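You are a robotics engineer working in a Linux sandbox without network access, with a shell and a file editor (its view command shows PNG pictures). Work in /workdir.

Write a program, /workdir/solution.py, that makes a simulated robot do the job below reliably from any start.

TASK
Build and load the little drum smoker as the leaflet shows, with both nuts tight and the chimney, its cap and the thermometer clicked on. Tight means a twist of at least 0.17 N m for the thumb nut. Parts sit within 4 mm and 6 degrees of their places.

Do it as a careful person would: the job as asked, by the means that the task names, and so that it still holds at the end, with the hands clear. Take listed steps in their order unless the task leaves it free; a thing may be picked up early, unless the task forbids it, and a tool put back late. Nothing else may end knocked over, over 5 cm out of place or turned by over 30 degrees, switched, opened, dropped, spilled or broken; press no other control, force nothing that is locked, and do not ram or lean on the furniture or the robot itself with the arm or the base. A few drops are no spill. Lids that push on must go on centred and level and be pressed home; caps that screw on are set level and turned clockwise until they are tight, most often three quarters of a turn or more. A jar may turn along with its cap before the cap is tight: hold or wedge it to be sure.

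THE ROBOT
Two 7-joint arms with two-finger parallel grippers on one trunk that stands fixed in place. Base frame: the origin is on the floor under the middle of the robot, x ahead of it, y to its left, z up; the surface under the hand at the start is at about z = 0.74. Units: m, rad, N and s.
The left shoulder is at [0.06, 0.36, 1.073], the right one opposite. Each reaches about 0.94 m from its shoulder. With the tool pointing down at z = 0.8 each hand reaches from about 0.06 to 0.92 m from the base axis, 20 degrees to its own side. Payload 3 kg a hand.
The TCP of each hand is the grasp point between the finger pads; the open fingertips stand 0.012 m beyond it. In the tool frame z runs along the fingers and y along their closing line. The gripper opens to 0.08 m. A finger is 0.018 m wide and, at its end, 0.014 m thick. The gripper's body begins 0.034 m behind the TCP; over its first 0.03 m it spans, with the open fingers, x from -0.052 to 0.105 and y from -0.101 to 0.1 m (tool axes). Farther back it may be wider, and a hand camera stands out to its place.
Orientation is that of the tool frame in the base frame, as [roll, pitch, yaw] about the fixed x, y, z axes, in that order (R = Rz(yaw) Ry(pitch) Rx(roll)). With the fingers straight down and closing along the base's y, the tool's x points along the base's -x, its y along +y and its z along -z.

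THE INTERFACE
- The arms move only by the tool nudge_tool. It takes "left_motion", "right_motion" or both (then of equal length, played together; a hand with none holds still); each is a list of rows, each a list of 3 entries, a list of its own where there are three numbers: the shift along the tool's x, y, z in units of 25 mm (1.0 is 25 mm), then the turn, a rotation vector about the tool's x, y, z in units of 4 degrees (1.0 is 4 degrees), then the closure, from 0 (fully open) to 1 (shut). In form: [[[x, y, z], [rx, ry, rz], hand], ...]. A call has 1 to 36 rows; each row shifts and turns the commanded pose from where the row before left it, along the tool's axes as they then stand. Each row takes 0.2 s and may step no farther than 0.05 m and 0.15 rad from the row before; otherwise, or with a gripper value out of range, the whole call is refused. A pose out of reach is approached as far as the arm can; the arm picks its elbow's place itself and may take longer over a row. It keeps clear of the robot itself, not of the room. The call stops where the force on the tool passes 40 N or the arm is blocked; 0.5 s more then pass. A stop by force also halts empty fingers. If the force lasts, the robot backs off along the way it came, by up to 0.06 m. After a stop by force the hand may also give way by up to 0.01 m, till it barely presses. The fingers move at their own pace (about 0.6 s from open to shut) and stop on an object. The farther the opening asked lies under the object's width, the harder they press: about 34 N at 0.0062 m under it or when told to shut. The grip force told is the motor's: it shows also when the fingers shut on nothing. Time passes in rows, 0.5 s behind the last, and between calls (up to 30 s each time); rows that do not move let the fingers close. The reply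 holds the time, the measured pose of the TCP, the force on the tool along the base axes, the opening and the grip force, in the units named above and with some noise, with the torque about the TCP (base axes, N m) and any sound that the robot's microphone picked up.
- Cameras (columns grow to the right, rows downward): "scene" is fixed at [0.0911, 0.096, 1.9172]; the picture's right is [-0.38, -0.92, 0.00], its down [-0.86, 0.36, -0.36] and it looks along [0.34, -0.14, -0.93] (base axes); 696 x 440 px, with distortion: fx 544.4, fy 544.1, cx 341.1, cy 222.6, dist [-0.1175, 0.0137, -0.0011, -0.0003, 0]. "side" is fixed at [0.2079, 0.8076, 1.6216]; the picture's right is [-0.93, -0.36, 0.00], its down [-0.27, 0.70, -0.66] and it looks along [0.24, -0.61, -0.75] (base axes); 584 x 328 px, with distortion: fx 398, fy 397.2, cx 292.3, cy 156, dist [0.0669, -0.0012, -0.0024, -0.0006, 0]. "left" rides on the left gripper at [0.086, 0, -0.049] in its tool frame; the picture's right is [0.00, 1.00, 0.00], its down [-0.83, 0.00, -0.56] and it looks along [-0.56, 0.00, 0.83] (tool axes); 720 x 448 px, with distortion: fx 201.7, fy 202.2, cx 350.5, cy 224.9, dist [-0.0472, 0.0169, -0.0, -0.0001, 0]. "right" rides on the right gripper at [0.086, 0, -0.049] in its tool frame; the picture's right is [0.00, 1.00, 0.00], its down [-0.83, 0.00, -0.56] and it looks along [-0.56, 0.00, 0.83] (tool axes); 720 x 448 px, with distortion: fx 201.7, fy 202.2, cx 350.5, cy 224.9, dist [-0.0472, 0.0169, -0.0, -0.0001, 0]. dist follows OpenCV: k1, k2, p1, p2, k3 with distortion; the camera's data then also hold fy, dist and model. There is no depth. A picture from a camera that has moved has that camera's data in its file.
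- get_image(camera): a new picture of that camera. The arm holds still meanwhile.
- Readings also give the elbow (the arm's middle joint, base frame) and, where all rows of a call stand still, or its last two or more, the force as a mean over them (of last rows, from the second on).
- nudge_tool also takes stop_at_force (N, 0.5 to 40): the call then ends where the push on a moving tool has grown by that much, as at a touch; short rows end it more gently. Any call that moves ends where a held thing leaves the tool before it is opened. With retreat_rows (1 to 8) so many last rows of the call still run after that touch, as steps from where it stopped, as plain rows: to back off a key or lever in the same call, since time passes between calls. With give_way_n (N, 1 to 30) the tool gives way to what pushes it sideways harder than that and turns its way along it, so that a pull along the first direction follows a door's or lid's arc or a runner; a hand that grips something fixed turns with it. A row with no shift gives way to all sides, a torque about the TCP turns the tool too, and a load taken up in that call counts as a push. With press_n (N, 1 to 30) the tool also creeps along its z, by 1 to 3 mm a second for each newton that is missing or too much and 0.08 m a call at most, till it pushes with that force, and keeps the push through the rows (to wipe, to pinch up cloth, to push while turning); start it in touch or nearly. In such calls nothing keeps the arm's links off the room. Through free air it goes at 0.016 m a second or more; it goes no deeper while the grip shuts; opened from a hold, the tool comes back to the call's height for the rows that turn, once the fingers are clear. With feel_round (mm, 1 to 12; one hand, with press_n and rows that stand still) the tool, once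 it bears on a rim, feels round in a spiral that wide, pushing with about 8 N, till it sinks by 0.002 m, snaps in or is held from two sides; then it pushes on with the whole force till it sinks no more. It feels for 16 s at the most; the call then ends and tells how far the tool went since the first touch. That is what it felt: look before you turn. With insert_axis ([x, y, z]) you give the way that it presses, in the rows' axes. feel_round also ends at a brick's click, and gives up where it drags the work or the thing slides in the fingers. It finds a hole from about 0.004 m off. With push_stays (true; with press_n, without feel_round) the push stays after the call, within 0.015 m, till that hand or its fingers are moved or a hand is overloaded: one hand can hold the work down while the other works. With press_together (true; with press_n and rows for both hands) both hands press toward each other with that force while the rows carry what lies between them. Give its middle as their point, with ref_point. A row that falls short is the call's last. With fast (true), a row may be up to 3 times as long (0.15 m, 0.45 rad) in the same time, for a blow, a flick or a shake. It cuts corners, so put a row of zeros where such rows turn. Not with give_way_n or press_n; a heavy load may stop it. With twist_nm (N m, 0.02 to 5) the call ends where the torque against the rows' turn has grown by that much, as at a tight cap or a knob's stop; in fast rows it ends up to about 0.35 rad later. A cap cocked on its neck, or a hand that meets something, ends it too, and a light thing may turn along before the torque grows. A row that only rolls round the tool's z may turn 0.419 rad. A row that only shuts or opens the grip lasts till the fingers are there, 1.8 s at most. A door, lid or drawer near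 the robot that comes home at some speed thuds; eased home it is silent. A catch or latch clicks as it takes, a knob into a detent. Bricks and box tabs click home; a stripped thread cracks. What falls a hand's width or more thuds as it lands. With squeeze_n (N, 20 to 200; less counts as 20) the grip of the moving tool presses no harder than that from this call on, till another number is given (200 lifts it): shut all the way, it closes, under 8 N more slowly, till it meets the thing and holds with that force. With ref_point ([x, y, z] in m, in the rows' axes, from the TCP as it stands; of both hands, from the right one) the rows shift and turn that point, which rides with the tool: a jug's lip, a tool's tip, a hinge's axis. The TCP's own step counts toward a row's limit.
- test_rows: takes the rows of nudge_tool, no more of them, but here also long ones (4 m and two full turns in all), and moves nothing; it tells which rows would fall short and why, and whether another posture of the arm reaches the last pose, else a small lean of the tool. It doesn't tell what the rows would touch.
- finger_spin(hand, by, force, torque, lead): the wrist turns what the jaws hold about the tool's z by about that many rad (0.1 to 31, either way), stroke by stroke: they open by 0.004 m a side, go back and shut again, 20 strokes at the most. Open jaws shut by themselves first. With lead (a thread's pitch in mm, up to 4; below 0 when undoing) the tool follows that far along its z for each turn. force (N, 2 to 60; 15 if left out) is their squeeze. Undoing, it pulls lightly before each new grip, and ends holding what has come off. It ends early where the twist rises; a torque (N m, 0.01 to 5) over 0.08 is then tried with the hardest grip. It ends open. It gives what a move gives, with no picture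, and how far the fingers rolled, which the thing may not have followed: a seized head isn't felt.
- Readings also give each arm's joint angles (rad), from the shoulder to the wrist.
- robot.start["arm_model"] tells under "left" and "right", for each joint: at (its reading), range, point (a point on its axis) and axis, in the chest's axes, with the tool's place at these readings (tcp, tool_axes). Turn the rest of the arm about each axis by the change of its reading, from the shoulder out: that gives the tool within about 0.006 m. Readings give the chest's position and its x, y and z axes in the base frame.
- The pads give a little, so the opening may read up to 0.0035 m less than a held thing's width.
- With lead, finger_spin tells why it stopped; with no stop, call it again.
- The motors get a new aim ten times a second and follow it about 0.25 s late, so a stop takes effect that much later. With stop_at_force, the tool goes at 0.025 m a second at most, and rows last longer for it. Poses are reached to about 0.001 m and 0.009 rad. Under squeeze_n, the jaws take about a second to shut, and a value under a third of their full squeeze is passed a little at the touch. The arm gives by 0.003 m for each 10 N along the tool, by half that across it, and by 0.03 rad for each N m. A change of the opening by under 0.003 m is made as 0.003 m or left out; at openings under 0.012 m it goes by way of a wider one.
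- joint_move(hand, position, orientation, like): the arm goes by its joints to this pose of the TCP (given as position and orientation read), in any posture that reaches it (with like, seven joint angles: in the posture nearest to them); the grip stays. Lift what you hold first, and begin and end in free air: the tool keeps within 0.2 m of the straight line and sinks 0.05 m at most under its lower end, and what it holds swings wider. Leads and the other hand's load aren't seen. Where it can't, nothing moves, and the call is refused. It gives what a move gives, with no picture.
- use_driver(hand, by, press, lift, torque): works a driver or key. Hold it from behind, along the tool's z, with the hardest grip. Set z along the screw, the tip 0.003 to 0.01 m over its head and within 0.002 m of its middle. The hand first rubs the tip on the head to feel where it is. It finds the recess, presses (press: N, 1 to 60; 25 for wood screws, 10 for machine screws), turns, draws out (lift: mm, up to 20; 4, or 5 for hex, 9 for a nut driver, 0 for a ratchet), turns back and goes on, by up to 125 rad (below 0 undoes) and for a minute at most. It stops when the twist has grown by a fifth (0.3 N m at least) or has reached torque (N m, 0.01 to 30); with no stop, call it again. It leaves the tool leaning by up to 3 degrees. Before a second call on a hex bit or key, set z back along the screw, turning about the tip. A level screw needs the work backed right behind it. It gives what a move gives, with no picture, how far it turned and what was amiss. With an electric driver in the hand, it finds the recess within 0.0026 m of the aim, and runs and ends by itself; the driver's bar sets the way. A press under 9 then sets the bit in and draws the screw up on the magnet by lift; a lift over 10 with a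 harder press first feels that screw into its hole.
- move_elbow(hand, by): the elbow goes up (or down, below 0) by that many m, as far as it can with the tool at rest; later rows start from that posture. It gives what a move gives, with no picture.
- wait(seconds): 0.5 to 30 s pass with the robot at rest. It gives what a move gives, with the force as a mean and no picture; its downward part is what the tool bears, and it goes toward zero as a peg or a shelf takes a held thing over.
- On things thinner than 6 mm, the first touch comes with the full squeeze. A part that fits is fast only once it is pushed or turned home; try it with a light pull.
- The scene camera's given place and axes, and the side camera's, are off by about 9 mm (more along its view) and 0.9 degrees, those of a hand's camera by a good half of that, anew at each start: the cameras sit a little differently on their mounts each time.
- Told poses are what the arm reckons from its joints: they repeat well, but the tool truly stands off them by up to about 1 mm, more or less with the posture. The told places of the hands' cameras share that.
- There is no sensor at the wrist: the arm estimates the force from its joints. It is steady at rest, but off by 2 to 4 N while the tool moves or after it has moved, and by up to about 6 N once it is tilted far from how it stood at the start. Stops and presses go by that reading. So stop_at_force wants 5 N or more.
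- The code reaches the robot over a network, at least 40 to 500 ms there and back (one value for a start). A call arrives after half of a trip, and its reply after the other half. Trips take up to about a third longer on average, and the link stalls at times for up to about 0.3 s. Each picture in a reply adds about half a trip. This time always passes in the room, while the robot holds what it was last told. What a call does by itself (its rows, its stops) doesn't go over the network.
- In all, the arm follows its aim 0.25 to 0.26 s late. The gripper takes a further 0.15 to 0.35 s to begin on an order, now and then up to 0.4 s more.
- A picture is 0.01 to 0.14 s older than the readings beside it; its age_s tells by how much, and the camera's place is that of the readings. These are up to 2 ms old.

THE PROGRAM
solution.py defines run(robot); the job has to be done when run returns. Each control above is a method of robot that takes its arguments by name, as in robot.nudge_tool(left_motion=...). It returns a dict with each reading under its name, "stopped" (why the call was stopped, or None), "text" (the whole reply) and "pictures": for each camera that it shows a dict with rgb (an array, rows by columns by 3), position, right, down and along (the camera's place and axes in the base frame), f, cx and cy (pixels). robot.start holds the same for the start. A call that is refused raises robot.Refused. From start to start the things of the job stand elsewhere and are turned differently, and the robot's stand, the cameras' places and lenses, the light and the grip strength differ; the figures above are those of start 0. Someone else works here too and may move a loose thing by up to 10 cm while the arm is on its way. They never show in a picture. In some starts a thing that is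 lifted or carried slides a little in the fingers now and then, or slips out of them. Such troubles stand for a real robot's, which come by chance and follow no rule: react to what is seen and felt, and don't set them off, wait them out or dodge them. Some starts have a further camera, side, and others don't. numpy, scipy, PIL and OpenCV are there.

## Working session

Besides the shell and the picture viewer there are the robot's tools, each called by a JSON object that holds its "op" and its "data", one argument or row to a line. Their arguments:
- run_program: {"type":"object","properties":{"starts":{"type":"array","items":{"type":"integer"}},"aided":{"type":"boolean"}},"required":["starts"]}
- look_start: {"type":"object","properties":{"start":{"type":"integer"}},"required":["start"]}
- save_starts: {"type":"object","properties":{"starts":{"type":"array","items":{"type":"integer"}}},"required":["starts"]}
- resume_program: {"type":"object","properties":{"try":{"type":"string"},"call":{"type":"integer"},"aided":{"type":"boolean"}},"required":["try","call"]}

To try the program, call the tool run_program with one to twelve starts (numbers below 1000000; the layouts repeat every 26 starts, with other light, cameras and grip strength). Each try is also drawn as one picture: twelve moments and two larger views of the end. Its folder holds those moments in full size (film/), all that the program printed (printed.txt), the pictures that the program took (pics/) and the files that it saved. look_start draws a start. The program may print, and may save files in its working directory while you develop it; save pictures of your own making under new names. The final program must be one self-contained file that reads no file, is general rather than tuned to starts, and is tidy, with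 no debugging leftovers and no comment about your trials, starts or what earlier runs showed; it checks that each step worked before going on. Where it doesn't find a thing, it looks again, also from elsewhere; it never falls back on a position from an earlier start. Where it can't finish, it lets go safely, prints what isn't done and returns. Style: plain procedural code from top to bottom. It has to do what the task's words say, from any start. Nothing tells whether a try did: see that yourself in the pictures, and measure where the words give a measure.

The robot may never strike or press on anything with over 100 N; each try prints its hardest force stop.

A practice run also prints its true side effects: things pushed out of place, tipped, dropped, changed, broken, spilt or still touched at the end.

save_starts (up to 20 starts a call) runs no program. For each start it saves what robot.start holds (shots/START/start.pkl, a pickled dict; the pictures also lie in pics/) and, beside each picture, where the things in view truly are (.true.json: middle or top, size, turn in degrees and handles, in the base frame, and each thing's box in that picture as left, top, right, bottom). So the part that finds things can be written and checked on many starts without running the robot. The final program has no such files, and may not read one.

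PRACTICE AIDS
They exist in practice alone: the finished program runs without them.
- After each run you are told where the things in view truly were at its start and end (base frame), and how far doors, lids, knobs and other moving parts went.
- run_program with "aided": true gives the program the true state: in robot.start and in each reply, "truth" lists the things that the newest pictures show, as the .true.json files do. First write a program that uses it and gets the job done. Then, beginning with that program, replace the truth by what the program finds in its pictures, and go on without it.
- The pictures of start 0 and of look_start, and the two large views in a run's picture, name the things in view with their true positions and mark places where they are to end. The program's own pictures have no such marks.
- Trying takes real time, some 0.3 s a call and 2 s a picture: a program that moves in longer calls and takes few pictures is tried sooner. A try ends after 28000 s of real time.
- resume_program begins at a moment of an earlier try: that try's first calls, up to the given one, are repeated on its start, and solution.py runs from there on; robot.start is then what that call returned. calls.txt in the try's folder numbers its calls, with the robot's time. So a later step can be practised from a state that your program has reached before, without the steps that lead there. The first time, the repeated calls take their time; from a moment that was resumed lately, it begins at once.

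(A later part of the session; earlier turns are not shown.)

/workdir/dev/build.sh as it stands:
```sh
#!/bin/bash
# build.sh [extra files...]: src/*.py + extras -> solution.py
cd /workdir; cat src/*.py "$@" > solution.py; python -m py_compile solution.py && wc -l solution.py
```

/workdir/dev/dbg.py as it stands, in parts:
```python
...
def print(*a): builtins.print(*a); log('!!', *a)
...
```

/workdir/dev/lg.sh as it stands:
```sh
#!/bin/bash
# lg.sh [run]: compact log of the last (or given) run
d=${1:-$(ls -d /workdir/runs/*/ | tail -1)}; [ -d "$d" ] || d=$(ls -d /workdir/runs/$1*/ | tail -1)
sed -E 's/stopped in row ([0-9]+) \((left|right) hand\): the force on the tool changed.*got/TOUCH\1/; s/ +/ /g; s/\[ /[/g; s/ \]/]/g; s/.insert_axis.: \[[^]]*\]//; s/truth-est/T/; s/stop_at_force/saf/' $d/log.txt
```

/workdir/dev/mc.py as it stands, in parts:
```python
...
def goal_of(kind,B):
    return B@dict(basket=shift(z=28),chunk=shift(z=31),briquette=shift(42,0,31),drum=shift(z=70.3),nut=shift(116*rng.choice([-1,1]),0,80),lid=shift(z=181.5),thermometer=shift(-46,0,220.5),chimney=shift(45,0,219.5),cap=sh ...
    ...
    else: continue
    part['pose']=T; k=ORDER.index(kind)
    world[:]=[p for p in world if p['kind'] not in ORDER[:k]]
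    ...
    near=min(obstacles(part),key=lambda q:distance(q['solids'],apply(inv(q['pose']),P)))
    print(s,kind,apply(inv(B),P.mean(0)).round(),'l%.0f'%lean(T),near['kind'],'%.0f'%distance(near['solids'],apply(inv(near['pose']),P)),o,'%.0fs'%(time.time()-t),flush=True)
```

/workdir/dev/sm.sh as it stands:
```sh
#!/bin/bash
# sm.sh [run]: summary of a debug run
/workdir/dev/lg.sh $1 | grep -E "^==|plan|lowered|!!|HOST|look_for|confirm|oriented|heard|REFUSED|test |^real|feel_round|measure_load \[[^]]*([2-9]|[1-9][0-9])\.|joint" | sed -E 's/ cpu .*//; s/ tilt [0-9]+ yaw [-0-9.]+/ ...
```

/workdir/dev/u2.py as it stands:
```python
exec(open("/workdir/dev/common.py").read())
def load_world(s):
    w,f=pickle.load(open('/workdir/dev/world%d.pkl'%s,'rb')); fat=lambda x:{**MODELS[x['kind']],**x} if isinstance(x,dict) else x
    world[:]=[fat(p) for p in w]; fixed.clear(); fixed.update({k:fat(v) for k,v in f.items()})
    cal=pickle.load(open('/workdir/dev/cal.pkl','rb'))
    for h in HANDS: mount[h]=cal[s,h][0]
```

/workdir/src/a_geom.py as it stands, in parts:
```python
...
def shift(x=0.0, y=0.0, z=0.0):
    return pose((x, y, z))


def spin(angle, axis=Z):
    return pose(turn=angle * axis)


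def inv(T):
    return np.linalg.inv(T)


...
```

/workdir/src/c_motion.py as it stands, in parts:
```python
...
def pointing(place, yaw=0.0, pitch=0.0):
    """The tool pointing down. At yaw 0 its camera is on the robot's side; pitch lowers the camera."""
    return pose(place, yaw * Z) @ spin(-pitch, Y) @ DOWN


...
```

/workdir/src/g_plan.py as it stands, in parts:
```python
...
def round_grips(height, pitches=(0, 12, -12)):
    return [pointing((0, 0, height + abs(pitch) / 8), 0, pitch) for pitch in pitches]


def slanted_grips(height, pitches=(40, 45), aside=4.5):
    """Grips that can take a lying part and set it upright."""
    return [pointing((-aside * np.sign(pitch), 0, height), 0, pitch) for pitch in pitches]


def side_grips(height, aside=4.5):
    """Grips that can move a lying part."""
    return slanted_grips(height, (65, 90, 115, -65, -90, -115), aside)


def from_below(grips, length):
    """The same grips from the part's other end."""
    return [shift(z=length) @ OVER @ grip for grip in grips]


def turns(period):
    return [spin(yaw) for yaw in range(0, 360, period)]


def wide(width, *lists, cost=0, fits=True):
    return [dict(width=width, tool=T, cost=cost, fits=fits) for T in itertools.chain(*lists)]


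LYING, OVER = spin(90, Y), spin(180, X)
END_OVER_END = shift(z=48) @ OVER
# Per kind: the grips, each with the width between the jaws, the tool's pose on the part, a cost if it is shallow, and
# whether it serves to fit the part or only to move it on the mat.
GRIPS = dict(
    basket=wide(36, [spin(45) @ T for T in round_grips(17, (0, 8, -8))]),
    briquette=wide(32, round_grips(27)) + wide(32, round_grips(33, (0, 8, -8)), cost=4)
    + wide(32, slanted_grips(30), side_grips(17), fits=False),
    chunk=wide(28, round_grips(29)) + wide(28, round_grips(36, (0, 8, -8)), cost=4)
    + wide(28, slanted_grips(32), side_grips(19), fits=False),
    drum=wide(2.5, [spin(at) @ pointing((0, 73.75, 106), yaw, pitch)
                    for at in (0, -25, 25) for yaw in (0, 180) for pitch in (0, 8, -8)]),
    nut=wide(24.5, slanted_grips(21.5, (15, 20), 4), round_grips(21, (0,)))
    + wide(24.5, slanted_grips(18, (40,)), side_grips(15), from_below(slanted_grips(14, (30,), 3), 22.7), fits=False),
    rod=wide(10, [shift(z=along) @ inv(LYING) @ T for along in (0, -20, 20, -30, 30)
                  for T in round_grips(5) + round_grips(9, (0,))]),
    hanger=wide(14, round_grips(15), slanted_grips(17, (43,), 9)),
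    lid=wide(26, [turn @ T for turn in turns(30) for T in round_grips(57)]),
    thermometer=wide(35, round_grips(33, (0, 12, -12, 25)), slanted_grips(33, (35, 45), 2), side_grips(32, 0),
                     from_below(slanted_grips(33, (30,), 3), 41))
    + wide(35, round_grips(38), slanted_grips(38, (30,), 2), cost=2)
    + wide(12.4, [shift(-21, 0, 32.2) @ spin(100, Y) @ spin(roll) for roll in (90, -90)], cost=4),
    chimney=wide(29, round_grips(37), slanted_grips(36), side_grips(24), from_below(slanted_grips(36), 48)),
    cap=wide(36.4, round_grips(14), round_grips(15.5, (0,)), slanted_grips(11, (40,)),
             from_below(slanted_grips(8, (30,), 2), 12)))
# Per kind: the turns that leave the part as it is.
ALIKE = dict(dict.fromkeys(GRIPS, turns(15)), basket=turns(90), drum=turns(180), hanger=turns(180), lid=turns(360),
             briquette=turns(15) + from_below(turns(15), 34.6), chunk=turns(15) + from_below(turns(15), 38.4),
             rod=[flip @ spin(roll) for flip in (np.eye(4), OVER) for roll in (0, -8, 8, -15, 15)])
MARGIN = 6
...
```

View /workdir/runs/037_start27/film.png

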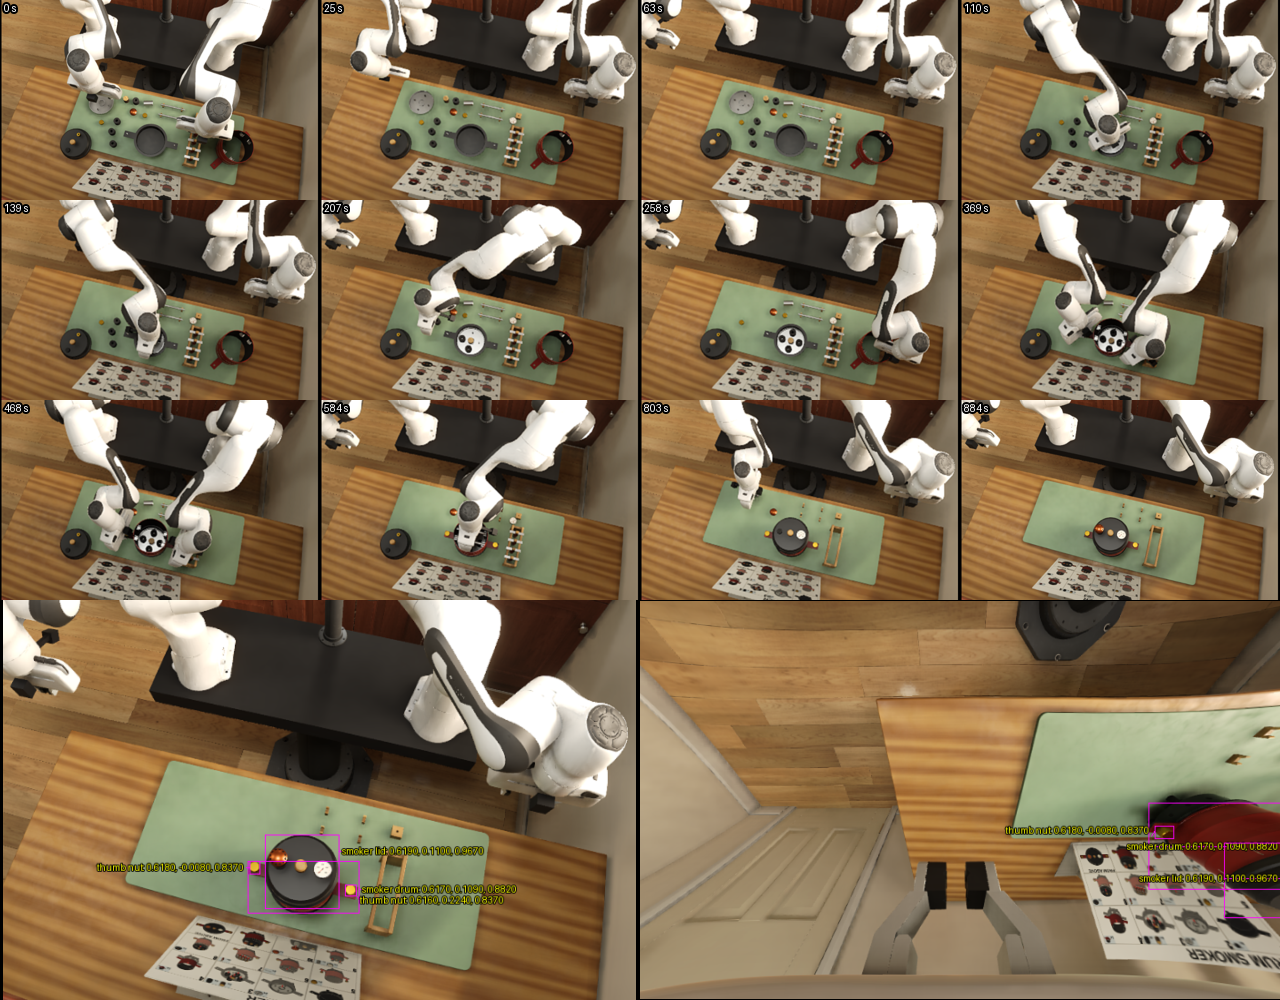

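```bash
cd /workdir; dev/sm.sh 037 | cut -c1-330; wc -l /tmp/mc1.txt; grep "NO WAY" /tmp/mc1.txt
```

```text
0 :
1 basket: | plan [309.2 -140.8 0.1] l0.1 y81.7 s0.64 right [0. 0. 17.] pitch 0 | lowered 1.6 | confirm [-0.4 -0.1 0.6 0. -0.2 0.] s0.70 
2 chunk: | plan [183.8 -186.5 -0.1] l0.0 y-90.1 s0.77 right [0. 0. 29.] pitch 0 | lowered -0.1 | confirm [0.3 0.2 0.1 -0.1 0.1 0.] s0.65 
3 briquette: | plan [180.1 56.9 0.4] l0.0 y-90.1 s0.93 right [0. 0. 27.] pitch 0 | lowered -1.0 | confirm [1.5 0.2 -0.3 0.7 -0.3 -0.] s0.79 
4 briquette: | plan [205.2 -1.4 0.2] l0.0 y-90.1 s0.89 left [0. 0. 27.] pitch 0 | lowered -0.6 | confirm [-0.1 -0.2 -0. 0.1 -0. -0.] s0.46 
5 briquette: | plan [195. -60.4 0.2] l0.0 y-90.1 s0.90 left [0. 0. 27.] pitch 0 | lowered -0.5 | confirm [0.3 0.1 -0.1 -0. 0.1 0.] s0.77 
6 briquette: | plan [130.9 -190.4 -0.3] l0.0 y-90.1 s0.85 left [0. 0. 27.] pitch 0 | lowered -0.3 | confirm [0.1 0.1 0.1 -0. 0.1 0.] s0.39 
7 drum: | plan [-400.1 -58.3 0.2] l0.2 y144.5 s0.69 left [-31.2 66.8 106.] pitch 0 |117 t274/21 l nudge 5 {'press_n': 8, 'feel_round': 4} [-33.5 67.6 175.9] y-64 l2.1 F [-1.5 0.2 -4.1] Mz-0.02 gap 3.4/42 q3 0.2 stopped in row 5 (left hand): it sank and bears again, or is he | lowered -0.9 | confirm [0.1 0.2 -0.2 -0.1 0. 0.] s0.6
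8 nut: | plan [64.9 -126.4 -0.6] l0.0 y-90.1 s0.77 left [-4. 0. 21.5] pitch 15 | lowered -0.6 | confirm [-0. -0. 0. 0. 0. -0.] s0.37 
9 nut: | plan [273.4 -35.8 0.1] l0.0 y-90.1 s0.73 right [-4. 0. 21.5] pitch 15 |142 t328/16 r nudge 5 {'press_n': 8, 'feel_round': 4} [120.1 0. 102.3] y90 l14.5 F [0.6 -0.1 0.8] Mz0.07 gap 23.8/42 q3 0.2 stopped in row 5 (right hand): it sank and bears again, or is held | lowered 1.0 | confirm [-0.7 -2.4 0.6 -0.5 -0.3 0.] s0.51 
10 : |!! The nuts stand against 0.23 and 0.29 N m, where the pads slide.
11 rod: | plan [-65.8 -153.3 14.] l90.0 y-89.6 s0.65 left [-9. 0. 0.] pitch 90 | lowered 2.2 | confirm [-0.3 0. -0. 0. 0. 0.] s0.75 
12 rod: | plan [-65.3 -205.9 13.9] l90.0 y-89.8 s0.66 left [-9. 0. 0.] pitch 90 | lowered 0.7 | confirm [-0.3 0. -0. 0. 0. 0.1] s0.68 
13 hanger: | plan [-205. 0.1 100.] l0.3 y0.3 s0.62 left [0. 0. 15.] pitch 0 | lowered 0.9 | confirm [0.4 2.1 6.2 -0.2 0.2 -0.6] s0.74  | confirm [0.2 -0.9 2.3 0.5 0.2 -0.2] s0.67 
14 hanger: | plan [-204.9 40.1 100.] l0.2 y0.1 s0.54 left [0. 0. 15.] pitch 0 | lowered 2.2 | confirm [0.3 2.9 6.4 -1.9 0.6 -0.4] s0.73  | confirm [0.2 -0.1 0.2 0. 0.1 -0.1] s0.58 
15 hanger: | plan [-205.5 -39.5 99.7] l0.1 y0.2 s0.64 left [0. 0. 15.] pitch 0 | lowered 2.9 | confirm [0.5 0.2 3.2 -1.7 0.6 -0.6] s0.61 
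16 hanger: | plan [-205.1 -79.3 99.8] l0.2 y0.2 s0.67 left [0. 0. 15.] pitch 0 | lowered 2.0 | confirm [0.1 -0.3 0.2 0. -0. 0.] s0.54 
17 lid: | plan [369.7 103.4 0.5] l0.3 y-19.7 s0.61 right [0. 0. 57.] pitch 0 | lowered 0.2 | confirm [0.3 0.1 -0. 0. -0.2 -0.] s0.81 
18 thermometer: | plan [-182.4 -152.6 -1.] l0.0 y-90.1 s0.72 left [0. 0. 36.1] pitch 25 | lowered 16.4 |283 t770/8 l nudge 5 {'press_n': 22} [-50.1 1.5 271.4] y-59 l0.3 F [-6.5 3.5 22.3] Mz0.16 gap 0.0/30 q3 0.7 {'heard': 'snap'} | confirm [0.1 0. 0.1 -0.1 0.1 0.] s0.81 
19 chimney: | oriented chimney [87.3 -187.5 14.8] l90.0 y-68.4 s0.63 [-0.3 1. -0.] | plan [87.3 -187.5 14.8] l90.0 y-68.4 s0.63 STOPOVER right [-4.5 0. 24.] pitch 90 | plan [273.9 -194.9 15.2] l89.9 y112.6 s0.69 right [-4.5 0. 36.] pitch 40 | lowered 2.0 |313 t838/7 r nudge 5 {'press_n': 22} [40.6 1.3 281.3] y91 l0.2 F [-4.5 -1.
20 cap: | plan [130.1 -132.4 -0.3] l0.0 y-90.1 s0.80 left [0. 0. 15.5] pitch 0 | lowered 0.9 |326 t868/7 l nudge 5 {'press_n': 15} [40.7 1.6 273.8] y-74 l0.5 F [-1.6 0. 15.5] Mz0.03 gap 36.4/42 q3 1.8 {'heard': 'snap'} | confirm [-0.1 -0.2 0.1 -0. -0. -0.] s0.69  |!! The smoker is built and loaded. |real 1943
150 /tmp/mc1.txt
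2 cap [ 62. -82.  10.] l0 base 17 NO WAY 10s
17 basket [ 387. -200.    7.] l0 chimney 55 NO WAY 0s
5 basket [ 338. -220.    7.] l1 chunk 62 NO WAY 0s
2 thermometer [-161.  -70.   31.] l0 rack 20 NO WAY 9s
17 chimney [128. -84.  15.] l90 cap 6 NO WAY 2s
2 thermometer [-123.  -86.   31.] l0 rests 38 NO WAY 14s
12 thermometer [-170.  -56.   17.] l57 rack 25 NO WAY 5s
5 nut [107.  25.  11.] l0 base 26 NO WAY 7s
3 thermometer [-122.  -82.   29.] l0 rack 42 NO WAY 16s
2 cap [123. -47.  10.] l0 base 43 NO WAY 7s
12 thermometer [-241. -174.   16.] l57 block 4 NO WAY 2s
0 nut [ 37. -80.  12.] l0 base 5 NO WAY 7s
5 basket [ 345. -232.    7.] l1 chunk 67 NO WAY 1s
3 thermometer [-161.  -84.   28.] l0 rack 8 NO WAY 13s
9 thermometer [-245.  -72.   29.] l0 rack 16 NO WAY 5s
```

```bash
cd /workdir; for r in 027 028 029 030 031 032 033 034 035 036 037; do dev/lg.sh $r | grep -B3 -A9 "is not where it was" | grep -E "^ (take|look_for)" | sed -E "s/ take \[[^]]*\]/from/; s/ T\[.*//; s/ y[-0-9.]+ s[0-9.]+//g" | tr '\n' ' ' | cut -c1-330; echo " ($r)"; done; awk '{print $2}' /tmp/mc1.txt | sort | uniq -c | tr '\n' ' '; grep -c "STOP.*STOP.*STOP" /tmp/mc1.txt; grep "STOP.*STOP.*STOP" /tmp/mc1.txt
```

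```text
 (027)
 (028)
from chunk [79.1 -115. 0.1] l0.0  look_for chunk ['chunk [168.7 -77.1 0.7] l0.1 
 (029)
from basket [359.7 -162.3 -0.6] l0.3 y-0.0 s-0.01  look_for basket ['basket [272.9 -115.3 -0.5] l0.2 
 (030)
 (031)
 (032)
 (033)
from briquette [136.3 -198.5 -0.1] l0.0  look_for briquette ['briquette [227.2 -75.8 -1.] l0.0  look_for chimney []  look_for chimney []  look_for chimney []  look_for chimney []  look_for chimney []  look_for chimney [] 
 (034)
from thermometer [-164.1 -194.6 0.8] l57.0   look_for thermometer ['thermometer [-164.2 -196.2 0.4] l57.7 '] 
 (035)
from cap [94.6 -133.9 0.1] l0.0   look_for cap ['cap [181. -172.3 0.6] l0.0 '] 
 (036)
 (037)
     14 basket      15 briquette      13 cap      24 chimney      15 chunk      11 drum       7 lid      14 nut      37 thermometer 0
```

```bash
cd /workdir; python - <<'EOF'
s=open('src/g_plan.py').read()
a=s.index('GRIPS = dict('); b=s.index('# Per kind: the turns that')
print(s[a:b])
s=s[:a]+'''GRIPS = dict(
    basket=wide(36, [spin(45) @ T for T in round_grips(17, (0, 8, -8))])
    + wide(36, [spin(45) @ T for T in round_grips(17, (-20, -30))], fits=False),
    briquette=wide(32, round_grips(27)) + wide(32, round_grips(33, (0, 8, -8)), cost=4)
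    + wide(32, round_grips(27, LEANING), slanted_grips(30), side_grips(17), fits=False),
    chunk=wide(28, round_grips(29)) + wide(28, round_grips(36, (0, 8, -8)), cost=4)
    + wide(28, round_grips(29, LEANING), slanted_grips(32), side_grips(19), fits=False),
    drum=wide(2.5, [spin(at) @ pointing((0, 73.75, 106), yaw, pitch)
                    for at in (0, -25, 25) for yaw in (0, 180) for pitch in (0, 8, -8)]),
    nut=wide(24.5, slanted_grips(21.5, (15, 20), 4), round_grips(21, (0,)))
    + wide(24.5, round_grips(22, LEANING), slanted_grips(18, (40,)), side_grips(15),
           from_below(slanted_grips(14, (30,), 3), 22.7), fits=False),
    rod=wide(10, [shift(z=along) @ inv(LYING) @ T for along in (0, -20, 20, -30, 30)
                  for T in round_grips(5) + round_grips(9, (0,))]),
    hanger=wide(14, round_grips(15), slanted_grips(17, (43,), 9)),
    lid=wide(26, [turn @ T for turn in turns(30) for T in round_grips(57)]),
    thermometer=wide(35, round_grips(33, (0, 12, -12, 25)), slanted_grips(33, (35, 45), 2), side_grips(32, 0),
                     from_below(slanted_grips(33, (30,), 3), 41))
    + wide(35, round_grips(38), slanted_grips(38, (30,), 2), round_grips(34, LEANING[1:]), cost=2)
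    + wide(12.4, [shift(-21, 0, 32.2) @ spin(100, Y) @ spin(roll) for roll in (90, -90)], cost=4),
    chimney=wide(29, round_grips(37), slanted_grips(36), side_grips(24), from_below(slanted_grips(36), 48))
    + wide(29, round_grips(37, LEANING), fits=False),
    cap=wide(36.4, round_grips(14), round_grips(15.5, (0,)), slanted_grips(11, (40,)),
             from_below(slanted_grips(8, (30,), 2), 12)) + wide(36.4, round_grips(15, LEANING), fits=False))
'''+s[b:]
s=s.replace("LYING, OVER = spin(90, Y), spin(180, X)\n","LEANING = 22, -25, -40, -52\nLYING, OVER = spin(90, Y), spin(180, X)\n")
open('src/g_plan.py','w').write(s)
m=open('dev/mc.py').read()
m=m.replace("    part['pose']=T; k=","    if ONLY and it not in ONLY:\n        kind=='nut' and 0; goal_of(kind,B); continue\n    part['pose']=T; k=").replace("rng=np","ONLY=[int(a) for a in sys.argv[3:]]\nrng=np").replace("print(s,kind","print(it,s,kind")
open('dev/mc.py','w').write(m)
EOF
L=$(grep -n "NO WAY" /tmp/mc1.txt | cut -d: -f1 | awk '{print $1-1}' | tr '\n' ' '); echo $L; timeout 500 python -u dev/mc.py 1 150 $L
```

```text
GRIPS = dict(
    basket=wide(36, [spin(45) @ T for T in round_grips(17, (0, 8, -8))]),
    briquette=wide(32, round_grips(27)) + wide(32, round_grips(33, (0, 8, -8)), cost=4)
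    + wide(32, slanted_grips(30), side_grips(17), fits=False),
    chunk=wide(28, round_grips(29)) + wide(28, round_grips(36, (0, 8, -8)), cost=4)
    + wide(28, slanted_grips(32), side_grips(19), fits=False),
    drum=wide(2.5, [spin(at) @ pointing((0, 73.75, 106), yaw, pitch)
                    for at in (0, -25, 25) for yaw in (0, 180) for pitch in (0, 8, -8)]),
    nut=wide(24.5, slanted_grips(21.5, (15, 20), 4), round_grips(21, (0,)))
    + wide(24.5, slanted_grips(18, (40,)), side_grips(15), from_below(slanted_grips(14, (30,), 3), 22.7), fits=False),
    rod=wide(10, [shift(z=along) @ inv(LYING) @ T for along in (0, -20, 20, -30, 30)
                  for T in round_grips(5) + round_grips(9, (0,))]),
    hanger=wide(14, round_grips(15), slanted_grips(17, (43,), 9)),
    lid=wide(26, [turn @ T for turn in turns(30) for T in round_grips(57)]),
    thermometer=wide(35, round_grips(33, (0, 12, -12, 25)), slanted_grips(33, (35, 45), 2), side_grips(32, 0),
                     from_below(slanted_grips(33, (30,), 3), 41))
    + wide(35, round_grips(38), slanted_grips(38, (30,), 2), cost=2)
    + wide(12.4, [shift(-21, 0, 32.2) @ spin(100, Y) @ spin(roll) for roll in (90, -90)], cost=4),
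    chimney=wide(29, round_grips(37), slanted_grips(36), side_grips(24), from_below(slanted_grips(36), 48)),
    cap=wide(36.4, round_grips(14), round_grips(15.5, (0,)), slanted_grips(11, (40,)),
             from_below(slanted_grips(8, (30,), 2), 12)))

10 29 36 45 48 51 56 60 66 70 72 83 105 108 126
10 2 cap [ 62. -82.  10.] l180 base 17 STOP r p52 s5.6 c2.8|r p0 s3.1 c3.2| 14s
29 17 basket [ 387. -200.    7.] l172 chimney 55 STOP r p20 s2.7 c4.6|r p8 s4.0 c4.5| 1s
36 5 basket [ 338. -220.    7.] l172 chunk 62 STOP r p30 s3.6 c5.0|r p8 s3.9 c4.5| 1s
45 2 thermometer [-161.  -70.   31.] l0 rack 20 NO WAY 13s
48 17 chimney [128. -84.  15.] l90 cap 6 NO WAY 3s
51 2 thermometer [-123.  -86.   31.] l0 rests 38 NO WAY 16s
56 12 thermometer [-170.  -56.   17.] l57 rack 25 NO WAY 6s
60 5 nut [107.  25.  11.] l0 base 26 NO WAY 9s
66 3 thermometer [-122.  -82.   29.] l0 rack 42 NO WAY 20s
70 2 cap [123. -47.  10.] l180 base 43 STOP r p40 s4.5 c4.4|r p0 s3.1 c3.2| 12s
72 12 thermometer [-241. -174.   16.] l57 block 4 NO WAY 3s
83 0 nut [ 37. -80.  12.] l0 base 5 NO WAY 11s
105 5 basket [ 345. -232.    7.] l172 chunk 67 STOP r p30 s3.5 c5.0|r p8 s4.0 c4.5| 1s
108 3 thermometer [-161.  -84.   28.] l0 rack 8 NO WAY 16s
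126 9 thermometer [-245.  -72.   29.] l128 rack 16 l p52 s5.7 c2.5| 5s
```

```bash
cd /workdir; dev/build.sh dev/dbg.py; (nice -n 19 python -u dev/mc.py 2 150 > /tmp/mc2.txt 2>&1 &)
```

```text
1739 solution.py
```

{"op": "run_program", "data": {
  "starts": [58,86]
}}

```text
start 58: the program ran to its end; ended at 1238 s after 447 calls; force stops 0; side effects: none; picture: runs/038_start58/film.png
truly, at the start (base frame, m): charcoal basket middle [0.508, -0.389, 0.762], turned 13.0 degrees; briquette middle [0.805, -0.115, 0.769], turned -42.0 degrees; briquette middle [0.722, -0.174, 0.769], turned -97.0 degrees; briquette middle [0.589, -0.198, 0.769], turned 166.0 degrees; briquette middle [0.523, -0.019, 0.769], turned -15.0 degrees; hickory chunk middle [0.648, -0.174, 0.771], turned 156.0 degrees; smoker drum middle [0.735, 0.465, 0.812], turned 4.0 degrees; hanging rod middle [0.511, 0.12, 0.767], turned -90.0 degrees; hanging rod middle [0.566, 0.12, 0.767], turned -90.0 degrees; sausage hanger middle [0.637, 0.26, 0.817], turned 0.0 degrees; sausage hanger middle [0.677, 0.26, 0.817], turned 0.0 degrees; sausage hanger middle [0.717, 0.26, 0.817], turned 0.0 degrees; sausage hanger middle [0.757, 0.26, 0.817], turned 0.0 degrees; smoker lid middle [0.812, -0.338, 0.782], turned -100.0 degrees; thumb nut middle [0.538, -0.132, 0.763], turned 6.0 degrees; thumb nut middle [0.475, -0.205, 0.763], turned 84.0 degrees
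truly, at the end (base frame, m): charcoal basket middle [0.715, 0.06, 0.79], turned -1.0 degrees; briquette middle [0.716, 0.019, 0.8], turned 33.0 degrees; briquette middle [0.756, 0.06, 0.8], turned -158.0 degrees; briquette middle [0.675, 0.061, 0.8], turned 105.0 degrees; briquette middle [0.715, 0.1, 0.8], turned 29.0 degrees; smoker drum middle [0.716, 0.058, 0.882], turned -91.0 degrees; hanging rod middle [0.693, 0.06, 0.925], turned -91.0 degrees; hanging rod middle [0.74, 0.057, 0.925], turned -91.0 degrees; sausage hanger middle [0.717, 0.1, 0.897], turned -92.0 degrees; sausage hanger middle [0.716, 0.043, 0.897], turned -91.0 degrees; sausage hanger middle [0.715, 0.016, 0.897], turned -91.0 degrees; sausage hanger middle [0.717, 0.073, 0.897], turned -91.0 degrees; smoker lid middle [0.813, -0.341, 0.782], turned -101.0 degrees; thumb nut middle [0.718, 0.175, 0.837], turned -27.0 degrees; thumb nut middle [0.715, -0.057, 0.837], turned 71.0 degrees; chimney middle [0.588, -0.008, 0.766], turned -2.0 degrees
The nuts stand against 0.16 and 0.22 N m, where the pads slide.
Trying again: the right hand fell short.
Trying again: the right hand fell short.
Trying again: the right hand fell short.
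Trying again: the right hand fell short.
Trying again: the right hand fell short.
Trying again: the right hand fell short.
Trying again: the right hand fell short.
Trying again: the right hand fell short.
Trying again: the right hand fell short.
Trying again: the right hand fell short.
Stopped because the lid could not be fitted.
Not done: proof that the nuts are tight, lid, thermometer, chimney, cap, last check.

start 86: the program ran to its end; ended at 1040 s after 378 calls; force stops 0; side effects: none; picture: runs/038_start86/film.png
truly, at the start (base frame, m): charcoal basket middle [0.341, -0.36, 0.762], turned -7.0 degrees; briquette middle [0.624, -0.073, 0.769], turned 178.0 degrees; briquette middle [0.578, -0.212, 0.769], turned 62.0 degrees; briquette middle [0.329, -0.194, 0.769], turned 93.0 degrees; briquette middle [0.384, -0.225, 0.769], turned -22.0 degrees; hickory chunk middle [0.288, -0.249, 0.771], turned -87.0 degrees; smoker drum middle [0.551, 0.375, 0.812], turned -179.0 degrees; hanging rod middle [0.311, 0.07, 0.767], turned -90.0 degrees; hanging rod middle [0.366, 0.07, 0.767], turned -90.0 degrees; sausage hanger middle [0.437, 0.21, 0.817], turned 0.0 degrees; sausage hanger middle [0.477, 0.21, 0.817], turned 0.0 degrees; sausage hanger middle [0.517, 0.21, 0.817], turned 0.0 degrees; sausage hanger middle [0.557, 0.21, 0.817], turned 0.0 degrees; smoker lid middle [0.622, -0.374, 0.783], turned 34.0 degrees; thumb nut middle [0.268, -0.165, 0.763], turned 2.0 degrees; thumb nut middle [0.372, -0.055, 0.763], turned -90.0 degrees
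truly, at the end (base frame, m): charcoal basket middle [0.516, 0.006, 0.79], turned -2.0 degrees; briquette middle [0.515, -0.036, 0.8], turned 114.0 degrees; briquette middle [0.558, 0.004, 0.8], turned -17.0 degrees; briquette middle [0.476, 0.009, 0.8], turned 31.0 degrees; briquette middle [0.518, 0.05, 0.8], turned -39.0 degrees; hickory chunk middle [0.517, 0.007, 0.802], turned -29.0 degrees; smoker drum middle [0.517, 0.006, 0.882], turned 89.0 degrees; hanging rod middle [0.493, 0.007, 0.925], turned -91.0 degrees; hanging rod middle [0.54, 0.007, 0.925], turned -91.0 degrees; sausage hanger middle [0.517, 0.048, 0.897], turned -90.0 degrees; sausage hanger middle [0.516, -0.009, 0.897], turned -90.0 degrees; sausage hanger middle [0.516, -0.038, 0.897], turned -91.0 degrees; sausage hanger middle [0.518, 0.019, 0.897], turned -91.0 degrees; smoker lid middle [0.518, 0.005, 0.967], turned -90.0 degrees; thumb nut middle [0.516, -0.111, 0.837], turned -139.0 degrees; thumb nut middle [0.517, 0.121, 0.837], turned 179.0 degrees
The nuts stand against 0.27 and 0.23 N m, where the pads slide.
Trying again: there is no way to take the chimney.
Trying again: there is no way to take the chimney.
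Trying again: there is no way to take the chimney.
Trying again: there is no way to take the chimney.
Trying again: there is no way to take the chimney.
Trying again: there is no way to take the chimney.
Trying again: there is no way to take the chimney.
Trying again: there is no way to take the chimney.
Trying again: there is no way to take the chimney.
Trying again: there is no way to take the chimney.
Stopped because the chimney could not be fitted.
Not done: chimney, cap, last check.
```

```bash
cd /workdir; dev/sm.sh runs/038_start58/ | cut -c1-420 | head -18; dev/lg.sh runs/038_start58/ | awk '/== 17/,/== 21/' | cut -c1-330 | grep -v " pic " | head -24; cat /tmp/mc2.txt | grep "NO WAY"
```

```text
0 :
1 basket: | plan [443.1 -209.5 -1.5] l0.6 y13.0 s0.61 right [0. 0. 18.] pitch 8 | lowered -0.9 | confirm [-0.7 0.6 -0.2 -0.1 0.1 -0.1] s0.63 
2 chunk: | plan [228.2 -68.9 -1.1] l0.0 y-90.0 s0.80 right [0. 0. 29.] pitch 0 | lowered 0.2 | confirm [0.3 0.1 0.1 -0.1 0.2 0.] s0.63 
3 briquette: | plan [168.6 86.7 0.7] l0.5 y-90.0 s0.85 right [0. 0. 27.] pitch 0 | lowered 1.2 | confirm [0.7 1.5 0.4 0.6 -0.1 -0.] s0.80 
4 briquette: | plan [228.1 5. -0.9] l0.0 y-90.0 s0.90 right [0. 0. 28.5] pitch 12 | lowered -1.0 | confirm [0.3 1.2 0.6 -0.1 -0.8 -0.] s0.46 
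5 briquette: | plan [74.2 -193.2 0.7] l0.0 y-90.0 s0.85 left [0. 0. 27.] pitch 0 | lowered 0.6 | confirm [0.5 -0.1 0.1 0.1 0.2 0.] s0.74 
6 briquette: | plan [252.4 -128. -1.4] l0.0 y-90.0 s0.87 right [0. 0. 27.] pitch 0 | HOST MOVED [2.9 2.9 -0.2 0. -0. -0.1] basket [-1.2 1.9 27.3] l0.2 y-90.3 s0.58  | lowered 0.1 | confirm [-3.4 1.6 2.6 0.8 0.5 -0.] s0.52 
7 drum: | plan [-409.9 18.6 1.] l0.2 y4.5 s0.70 left [0. 73.8 106.] pitch 0 | lowered 2.0 | confirm [0.1 0.1 0.2 -0. -0. -0.3] s0.61 
8 nut: | plan [185.6 -178.1 -0.2] l0.0 y-90.0 s0.71 left [-4. 0. 21.5] pitch 15 |130 t278/10 l nudge 5 {'press_n': 8, 'feel_round': 4} [-119.3 0.4 101.1] y-91 l15.5 F [-0.6 -0.3 0.4] Mz0.29 gap 23.8/27 q3 0.3 stopped in row 5 (left hand): it sank and bears again, or is h | lowered 0.4 | confirm [0.1 0. -0. -0. 0. 0.] s0.37 
9 nut: | plan [259.4 -242.7 -2.9] l0.3 y-90.0 s0.70 right [-4. 0. 21.5] pitch 15 | measure_load [-0.7 0.1 -1.2 0.2 -2. 0.] nut [117.7 -1.9 101.3] l1.8 y89.7 s0.24  | HOST MOVED [0.1 5. -0. -0. -0. 0.2] drum [-1.8 0.6 69.7] l0.2 y-90.3 s0.64  | lowered 0.9 | confirm [0. 0.1 0.1 -0. 0. 0.] s0.45 
10 : | HOST MOVED [0.1 -4.7 0.1 0. 0. 0.1] drum [2.9 0.6 69.8] l0.2 y-90.1 s0.64  |!! The nuts stand against 0.16 and 0.22 N m, where the pads slide.
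11 rod: | plan [-64.7 -149.9 13.9] l90.0 y-90.1 s0.68 left [-9. 0. -20.] pitch 90 | lowered 0.8 | confirm [0.3 -0. 0. -0. -0. 0.1] s0.73 
12 rod: | plan [-64.7 -205. 13.7] l90.0 y-90.0 s0.70 left [-9. 0. 0.] pitch 90 | lowered 1.4 | confirm [-0. 0. 0. -0. 0. -0.1] s0.80 
13 hanger: | plan [-204.8 0.4 100.2] l0.2 y0.3 s0.66 left [0. 0. 15.] pitch 0 | lowered 2.1 | confirm [0.3 2.3 6.5 -0.6 0. -0.3] s0.81  | confirm [0. -1.1 2.9 0.1 -1.1 -0.] s0.66 
14 hanger: | plan [-205. -39.4 99.9] l0.1 y0.0 s0.64 left [0. 0. 15.] pitch 0 | lowered 1.9 | confirm [-0. 1.6 6.8 -1. 0.1 -0.1] s0.79  | confirm [0.1 -1.6 2.3 -0.8 -1.2 0.3] s0.64 
15 hanger: | plan [-204.5 40.7 99.7] l0.1 y0.1 s0.54 left [0. 0. 15.] pitch 0 | lowered 1.3 | confirm [0.1 3.7 7. -0.4 -0.1 -0.2] s0.74  | confirm [0.2 0.1 0.5 0. -0.1 -0.] s0.58 
16 hanger: | plan [-204.8 -79.4 100.] l0.1 y0.1 s0.67 left [0. 0. 15.] pitch 0 | lowered 2.3 | confirm [0.3 -2. 0.4 -0.5 0.9 -0.4] s0.61 
== 17 install lid
293 t900/4 l nudge 14 {'fast': True} [-466. -318.8 348.] y0 l0.3 F [-0.7 0.4 -0.1] Mz0.04 gap 21.8/0 q3 -0.1 
 plan lid [391.2 91.8 -4.3] l7.2 y-100.3 s0.61 right [0. 0. 58.5] pitch 12 cpu 0.3
295 t904/3 r nudge 15 {'fast': True} [394.6 98.7 114.6] y19 l8.9 F [0.1 -1. 1.6] Mz0.18 gap 37.0/0 q3 -2.0 
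 take [2.1 -0.3 2. -0. -0.1 0.2] lid [391.5 93.9 -2.3] l7.2 y-100.1 s0.68 
297 t908/3 r nudge 13 {'saf': 9} [394.9 99.5 55.7] y20 l8.9 F [-0.5 -0.7 1.9] Mz0.01 gap 37.0/0 q3 -2.1 
298 t909/3 r nudge 1 [395. 99.5 55.6] y20 l8.9 F [0.1 0. 1.9] Mz0.01 gap 25.8/27 q3 -2.1 
299 t913/6 r nudge 17 [48.4 11.8 280.1] y28 l11.3 F [0.9 -1.5 -2.9] Mz0.13 gap 25.8/26 q3 -1.6 {'right hand out of reach, approached as far as the arm can': 'row 15 (row 15: joint 1 at its end (1 is at the shoulder); short by 0.012 m and 0.0 rad)'}
!! Trying again: the right hand fell short.
300 t917/5 r nudge 15 [395.5 98.9 76.] y19 l8.7 F [0.8 -0.7 -2.6] Mz-0.08 gap 25.8/27 q3 -1.8 
301 t919/3 r nudge 6 {'saf': 6} [395.3 99.8 55.6] y19 l8.9 F [0.4 -0.7 -1.8] Mz-0.06 gap 25.8/27 q3 -1.8 TOUCH6 
302 t921/3 r nudge 6 [395.6 99.7 121.1] y19 l9.0 F [-0.2 -0.5 -1.] Mz-0.12 gap 33.9/0 q3 -1.8 
303 t924/3 r nudge 11 {'fast': True} [394.2 41.5 150.6] y-58 l12.0 F [0.9 -0.1 0.2] Mz0.09 gap 79.8/0 q3 -1.8 
305 t926/2 r nudge 9 {'fast': True} [394.7 41.5 150.4] y2 l12.0 F [0.3 -0.7 0.2] Mz0.02 gap 79.8/0 q3 -1.8 
307 t929/2 r nudge 9 {'fast': True} [395.4 41.8 150.3] y62 l11.9 F [0.4 -0.2 0.2] Mz0.00 gap 79.8/0 q3 -1.8 
 look_for lid ['lid [392.6 93.6 -2.4] l7.4 y-100.0 s0.62 ']
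309 t933/3 r nudge 13 {'fast': True} [577.5 -319.1 348.] y0 l0.3 F [1.6 -0.2 0.5] Mz0.11 gap 79.8/0 q3 -1.0 
 plan lid [392.6 93.6 -2.4] l7.4 y-100.0 s0.62 right [0. 0. 58.5] pitch 12 cpu 0.4
311 t938/4 r nudge 19 {'fast': True} [396.9 100.4 115.2] y170 l5.1 F [-0.9 -0.8 1.7] Mz0.04 gap 37.8/0 q3 -1.7 
 take [-0.6 -0. -0. -0. -0. 0.1] lid [392.6 93. -2.5] l7.3 y-100.0 s0.69 
313 t942/3 r nudge 14 {'saf': 9} [396. 99.5 55.4] y170 l5.3 F [-0.4 -0.3 1.5] Mz0.15 gap 37.8/0 q3 -1.8 
314 t944/2 r nudge 1 [396.1 99.4 56.] y170 l5.3 F [-0.4 0.3 1.2] Mz0.20 gap 25.8/27 q3 -1.8 
315 t948/6 r nudge 17 [76.7 18.2 278.8] y177 l10.6 F [-0.1 0.3 -2.9] Mz-0.02 gap 25.8/27 q3 -1.6 {'right hand out of reach, approached as far as the arm can': 'row 15 (row 15: joint 1 at its end (1 is at the shoulder); short by 0.041 m and 0.017 rad)'}
!! Trying again: the right hand fell short.
6 2 thermometer [-151.  -74.   31.] l0 rack 22 NO WAY 14s
61 11 chunk [ 436. -203.    4.] l90 lid 141 NO WAY 5s
105 5 nut [ 83. -53.  11.] l0 base 15 NO WAY 10s
110 11 chunk [434. -87.   3.] l90 lid 27 NO WAY 3s
115 7 chimney [143. -11.  15.] l90 base 38 NO WAY 2s
124 11 chunk [ 437. -213.    4.] l90 lid 150 NO WAY 4s
128 2 nut [ -3. -99.  12.] l0 base 15 NO WAY 11s
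131 11 chunk [ 430. -230.    4.] l90 briquette 145 NO WAY 3s
```

```bash
cd /workdir; dev/sm.sh runs/038_start86/ | cut -c1-330 | head -19; dev/lg.sh runs/038_start86/ | awk '/== 19/,/== 21/' | cut -c1-250 | grep -v " pic " | head -24; dev/lg.sh runs/038_start86/ | awk '/== 0/,/== 1 /' | grep -v nudge | grep -v pic | cut -c1-100 | tail -28
```

```text
0 :
1 basket: | plan [364.8 -176.4 -0.3] l0.1 y82.7 s0.60 right [0. 0. 18.] pitch 8 | lowered 0.9 | confirm [-0.4 0.3 0.1 -0.1 -0.2 -0.1] s0.51 
2 chunk: | plan [253.9 -229.3 -0.1] l0.0 y-89.9 s0.84 STOPOVER right [0. 0. 32.1] pitch 25 | plan [74.2 -223.1 -0.3] l0.1 y89.8 s0.76 right [0. 0. 29.] pitch 0 | lowered -0.6 | confirm [0.2 -0.1 -0.1 0.1 0.1 -0.] s0.73 
3 briquette: | plan [77.9 107.7 0.3] l1.6 y-89.9 s0.70 left [0. 0. 27.] pitch 0 | lowered -0.4 | confirm [0.2 -0.1 0.1 0. 0.1 -0.] s0.54 
4 briquette: | plan [217.1 61.1 0.4] l0.0 y-89.9 s0.88 right [0. 0. 27.] pitch 0 | lowered 0.3 | confirm [-0.1 -0.2 -0. 0. -0. -0.] s0.42 
5 briquette: | plan [230. -133. 0.1] l0.0 y-89.9 s0.90 right [0. 0. 27.] pitch 0 | lowered -0.2 | confirm [-0.1 0.2 0.1 -0.1 -0.1 0.] s0.54 
6 briquette: | plan [199.1 -188.2 -0.1] l0.0 y-89.9 s0.91 left [0. 0. 27.] pitch 0 | lowered -0.8 | confirm [0.1 -0.2 -0.1 0. 0. -0.] s0.62 
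7 drum: | plan [-369.9 33.7 1.4] l0.2 y1.5 s0.70 left [0. 73.8 106.] pitch 0 | lowered 0.8 | confirm [0.1 0.1 0.1 -0.1 -0.1 0.] s0.62 
8 nut: | plan [59.5 -144.6 -0.7] l0.0 y-89.9 s0.76 left [-4. 0. 21.5] pitch 15 | lowered 0.4 | confirm [0.1 0.2 -0.1 -0.1 -0. 0.] s0.41 
9 nut: | plan [170.1 -249.7 -0.5] l0.6 y-89.9 s0.67 right [-4. 0. 21.5] pitch 20 | lowered -0.9 | confirm [0.2 -0.1 -0. 0. 0.1 -0.] s0.45 
10 : |!! The nuts stand against 0.27 and 0.23 N m, where the pads slide.
11 rod: | plan [-65.1 -150.7 14.2] l90.0 y-89.6 s0.82 left [-9. 0. -20.] pitch 90 | lowered 0.2 | confirm [0. 0. -0. 0. -0. -0.1] s0.91 
12 rod: | plan [-64.8 -206.1 14.1] l90.0 y-89.8 s0.89 left [-9. 0. 0.] pitch 90 | lowered -0.7 | confirm [0.1 -0. -0. 0. -0. -0.2] s0.98 
13 hanger: | plan [-205.1 -0.4 100.3] l0.2 y0.2 s0.62 left [0. 0. 15.] pitch 0 | lowered 1.4 | confirm [-0.2 1.4 6.4 -0.5 -0.5 0.4] s0.74  | confirm [-0. -1.6 0.8 0.1 -0.4 -0.4] s0.59 
14 hanger: | plan [-205.1 -40.1 100.3] l0.1 y0.0 s0.62 left [0. 0. 15.] pitch 0 | lowered 1.8 | confirm [-0.2 0.1 4. -1.4 -0.2 0.8] s0.66 
15 hanger: | plan [-204.6 40.1 99.6] l0.1 y0.4 s0.56 left [0. 0. 15.] pitch 0 | measure_load [-0. 0. 5.7 0. -0.5 -0.] hanger [-14.3 -0.8 274.1] l0.7 y-90.1 s0.65  | lowered 0.3 | confirm [0.8 1.8 6.8 -0.8 -0.4 -0.2] s0.67  | confirm [1.1 -0.9 2.1 0.9 -0.9 -0.6] s0.64 
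16 hanger: | plan [-205.2 -80. 99.9] l0.1 y0.1 s0.70 left [0. 0. 15.] pitch 0 | lowered 1.5 | confirm [-0.1 0.1 3. -1.6 -0.6 0.7] s0.60 
17 lid: | plan [378.9 100.3 -1.7] l7.9 y33.1 s0.52 right [0. 0. 57.] pitch 0 | lowered -0.2 | confirm [0.4 0. -0.2 -0. -0.1 0.1] s0.68 
== 19 install chimney
291 t781/2 l nudge 12 {'fast': True} [-516.4 -118.8 349.3] y-0 l0.3 F [-2.2 -0.5 -0.3] Mz0.08 gap 42.6/0 q3 -0.2 
292 t785/3 r nudge 12 {'fast': True} [181.2 -71.2 204.6] y-46 l11.9 F [0. -0.7 1.3] Mz0.05 gap 80.1/0 q3 0.5 
294 t790/3 r nudge 18 {'fast': True} [182.6 -71.4 93.] y134 l12.0 F [0.3 0.5 0.2] Mz-0.01 gap 80.1/0 q3 -0.2 
 oriented chimney [164.1 -87.1 15.5] l89.9 y-47.0 s0.57 [0.7 -0.7 0.]
!! Trying again: there is no way to take the chimney.
296 t798/5 r nudge 17 {'fast': True} [181.4 -70.5 179.6] y-35 l11.9 F [0.3 0. 0.7] Mz0.10 gap 80.1/0 q3 0.1 
298 t801/2 r nudge 9 {'fast': True} [181.4 -70.4 149.8] y25 l12.1 F [-0.7 -0.3 0.6] Mz-0.06 gap 80.1/0 q3 0.1 
300 t804/2 r nudge 9 {'fast': True} [181.3 -71.4 149.7] y85 l11.9 F [-0.3 0.7 0.9] Mz0.07 gap 80.1/0 q3 0.1 
 look_for chimney ['chimney [164.3 -87.2 14.4] l90.0 y-47.1 s0.51 ']
302 t814/7 r nudge 14 {'fast': True} [182.3 -70.4 202.3] y-46 l12.2 F [-0.8 -0.7 0.5] Mz0.09 gap 80.1/0 q3 0.3 
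304 t819/4 r nudge 18 {'fast': True} [182.1 -70.4 92.5] y134 l12.0 F [-1.5 0.1 1.2] Mz0.08 gap 80.1/0 q3 -0.5 
 oriented chimney [163.7 -87.1 15.4] l90.0 y-46.6 s0.57 [0.7 -0.7 0.]
!! Trying again: there is no way to take the chimney.
306 t827/6 r nudge 17 {'fast': True} [180.7 -71.8 179.7] y-35 l12.0 F [-0.5 -0.1 0.4] Mz-0.02 gap 80.1/0 q3 -0.2 
308 t830/3 r nudge 9 {'fast': True} [181.2 -70.7 149.8] y25 l12.0 F [0.1 -0.6 1.] Mz-0.04 gap 80.1/0 q3 -0.1 
310 t833/3 r nudge 9 {'fast': True} [181.5 -71.5 149.5] y85 l12.2 F [-0.3 -0.6 2.7] Mz-0.02 gap 80.1/0 q3 -0.1 
 look_for chimney ['chimney [164.6 -87.4 15.2] l90.5 y133.8 s0.53 ']
!! Trying again: there is no way to take the chimney.
312 t848/15 r nudge 13 {'fast': True} [182.1 -70.7 170.1] y-35 l12.1 F [-0.3 0.5 1.9] Mz-0.04 gap 80.1/0 q3 -0.2 
314 t851/3 r nudge 9 {'fast': True} [181.6 -71. 149.6] y25 l11.7 F [0.8 -0.2 1.] Mz0.15 gap 80.1/0 q3 -0.2 
316 t854/3 r nudge 9 {'fast': True} [182.6 -70.9 149.5] y86 l12.0 F [-2.1 -0.2 1.3] Mz0.12 gap 80.1/0 q3 -0.1 
 look_for chimney ['chimney [164.4 -86.9 14.5] l90.0 y-48.0 s0.51 ']
318 t864/10 r nudge 14 {'fast': True} [181.3 -71.2 202.7] y-47 l12.2 F [0.1 -0.7 1.3] Mz0.10 gap 80.1/0 q3 0.1 
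[517.8 4.7 751.3] {'left': array([-0. , -2.4, 3.5, 0.1, -0.1, -0.]), 'right': array([-5.7, 6.1, -0.2
 base [0. -0. 0.] l0.1 y-90.0 s0.00 
 rack [-204.6 -20.2 1.3] l0.1 y-90.1 s0.36 
 block [-205.1 -190.2 1.1] l0.1 y-89.7 s0.59 
 leaflet [-6.7 138.4 -6.7] l30.1 y-89.9 s0.69 
 hanger [-205.2 -80. 99.9] l0.1 y0.1 s0.70 
 hanger [-205.1 -40.1 100.3] l0.1 y0.0 s0.62 
 hanger [-205.1 -0.4 100.3] l0.2 y0.2 s0.62 
 hanger [-204.6 40.1 99.6] l0.1 y0.4 s0.56 
 drum [-369.9 33.7 1.4] l0.2 y1.5 s0.70 
 lid [378.9 100.3 -1.7] l7.9 y33.1 s0.52 
 basket [364.8 -176.4 -0.3] l0.1 y82.7 s0.60 
 rod [-64.8 -206.1 14.1] l90.0 y-89.8 s0.89 
 rod [-65.1 -150.7 14.2] l90.0 y-89.6 s0.82 
 briquette [199.1 -188.2 -0.1] l0.0 y-89.9 s0.91 
 briquette [230. -133. 0.1] l0.0 y-89.9 s0.90 
 briquette [217.1 61.1 0.4] l0.0 y-89.9 s0.88 
 briquette [77.9 107.7 0.3] l1.6 y-89.9 s0.70 
 nut [59.5 -144.6 -0.7] l0.0 y-89.9 s0.76 
 nut [170.1 -249.7 -0.5] l0.6 y-89.9 s0.67 
 cap [114. -134.1 -0.1] l0.0 y-89.9 s0.80 
 chunk [253.9 -229.3 -0.1] l0.0 y-89.9 s0.84 
 chimney [164.8 -87.4 14.9] l90.0 y-46.6 s0.56 
 thermometer [-309.5 -151.3 0.4] l0.0 y-89.9 s0.89 
 rests [-64.9 -206. -0.4] l0.0 y-89.9 s0.00 
 rests [-65.1 -150.7 -0.3] l0.0 y-89.9 s0.00 
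## saved 00 at call 39 real 232 cpu 112
== 1 install basket
```

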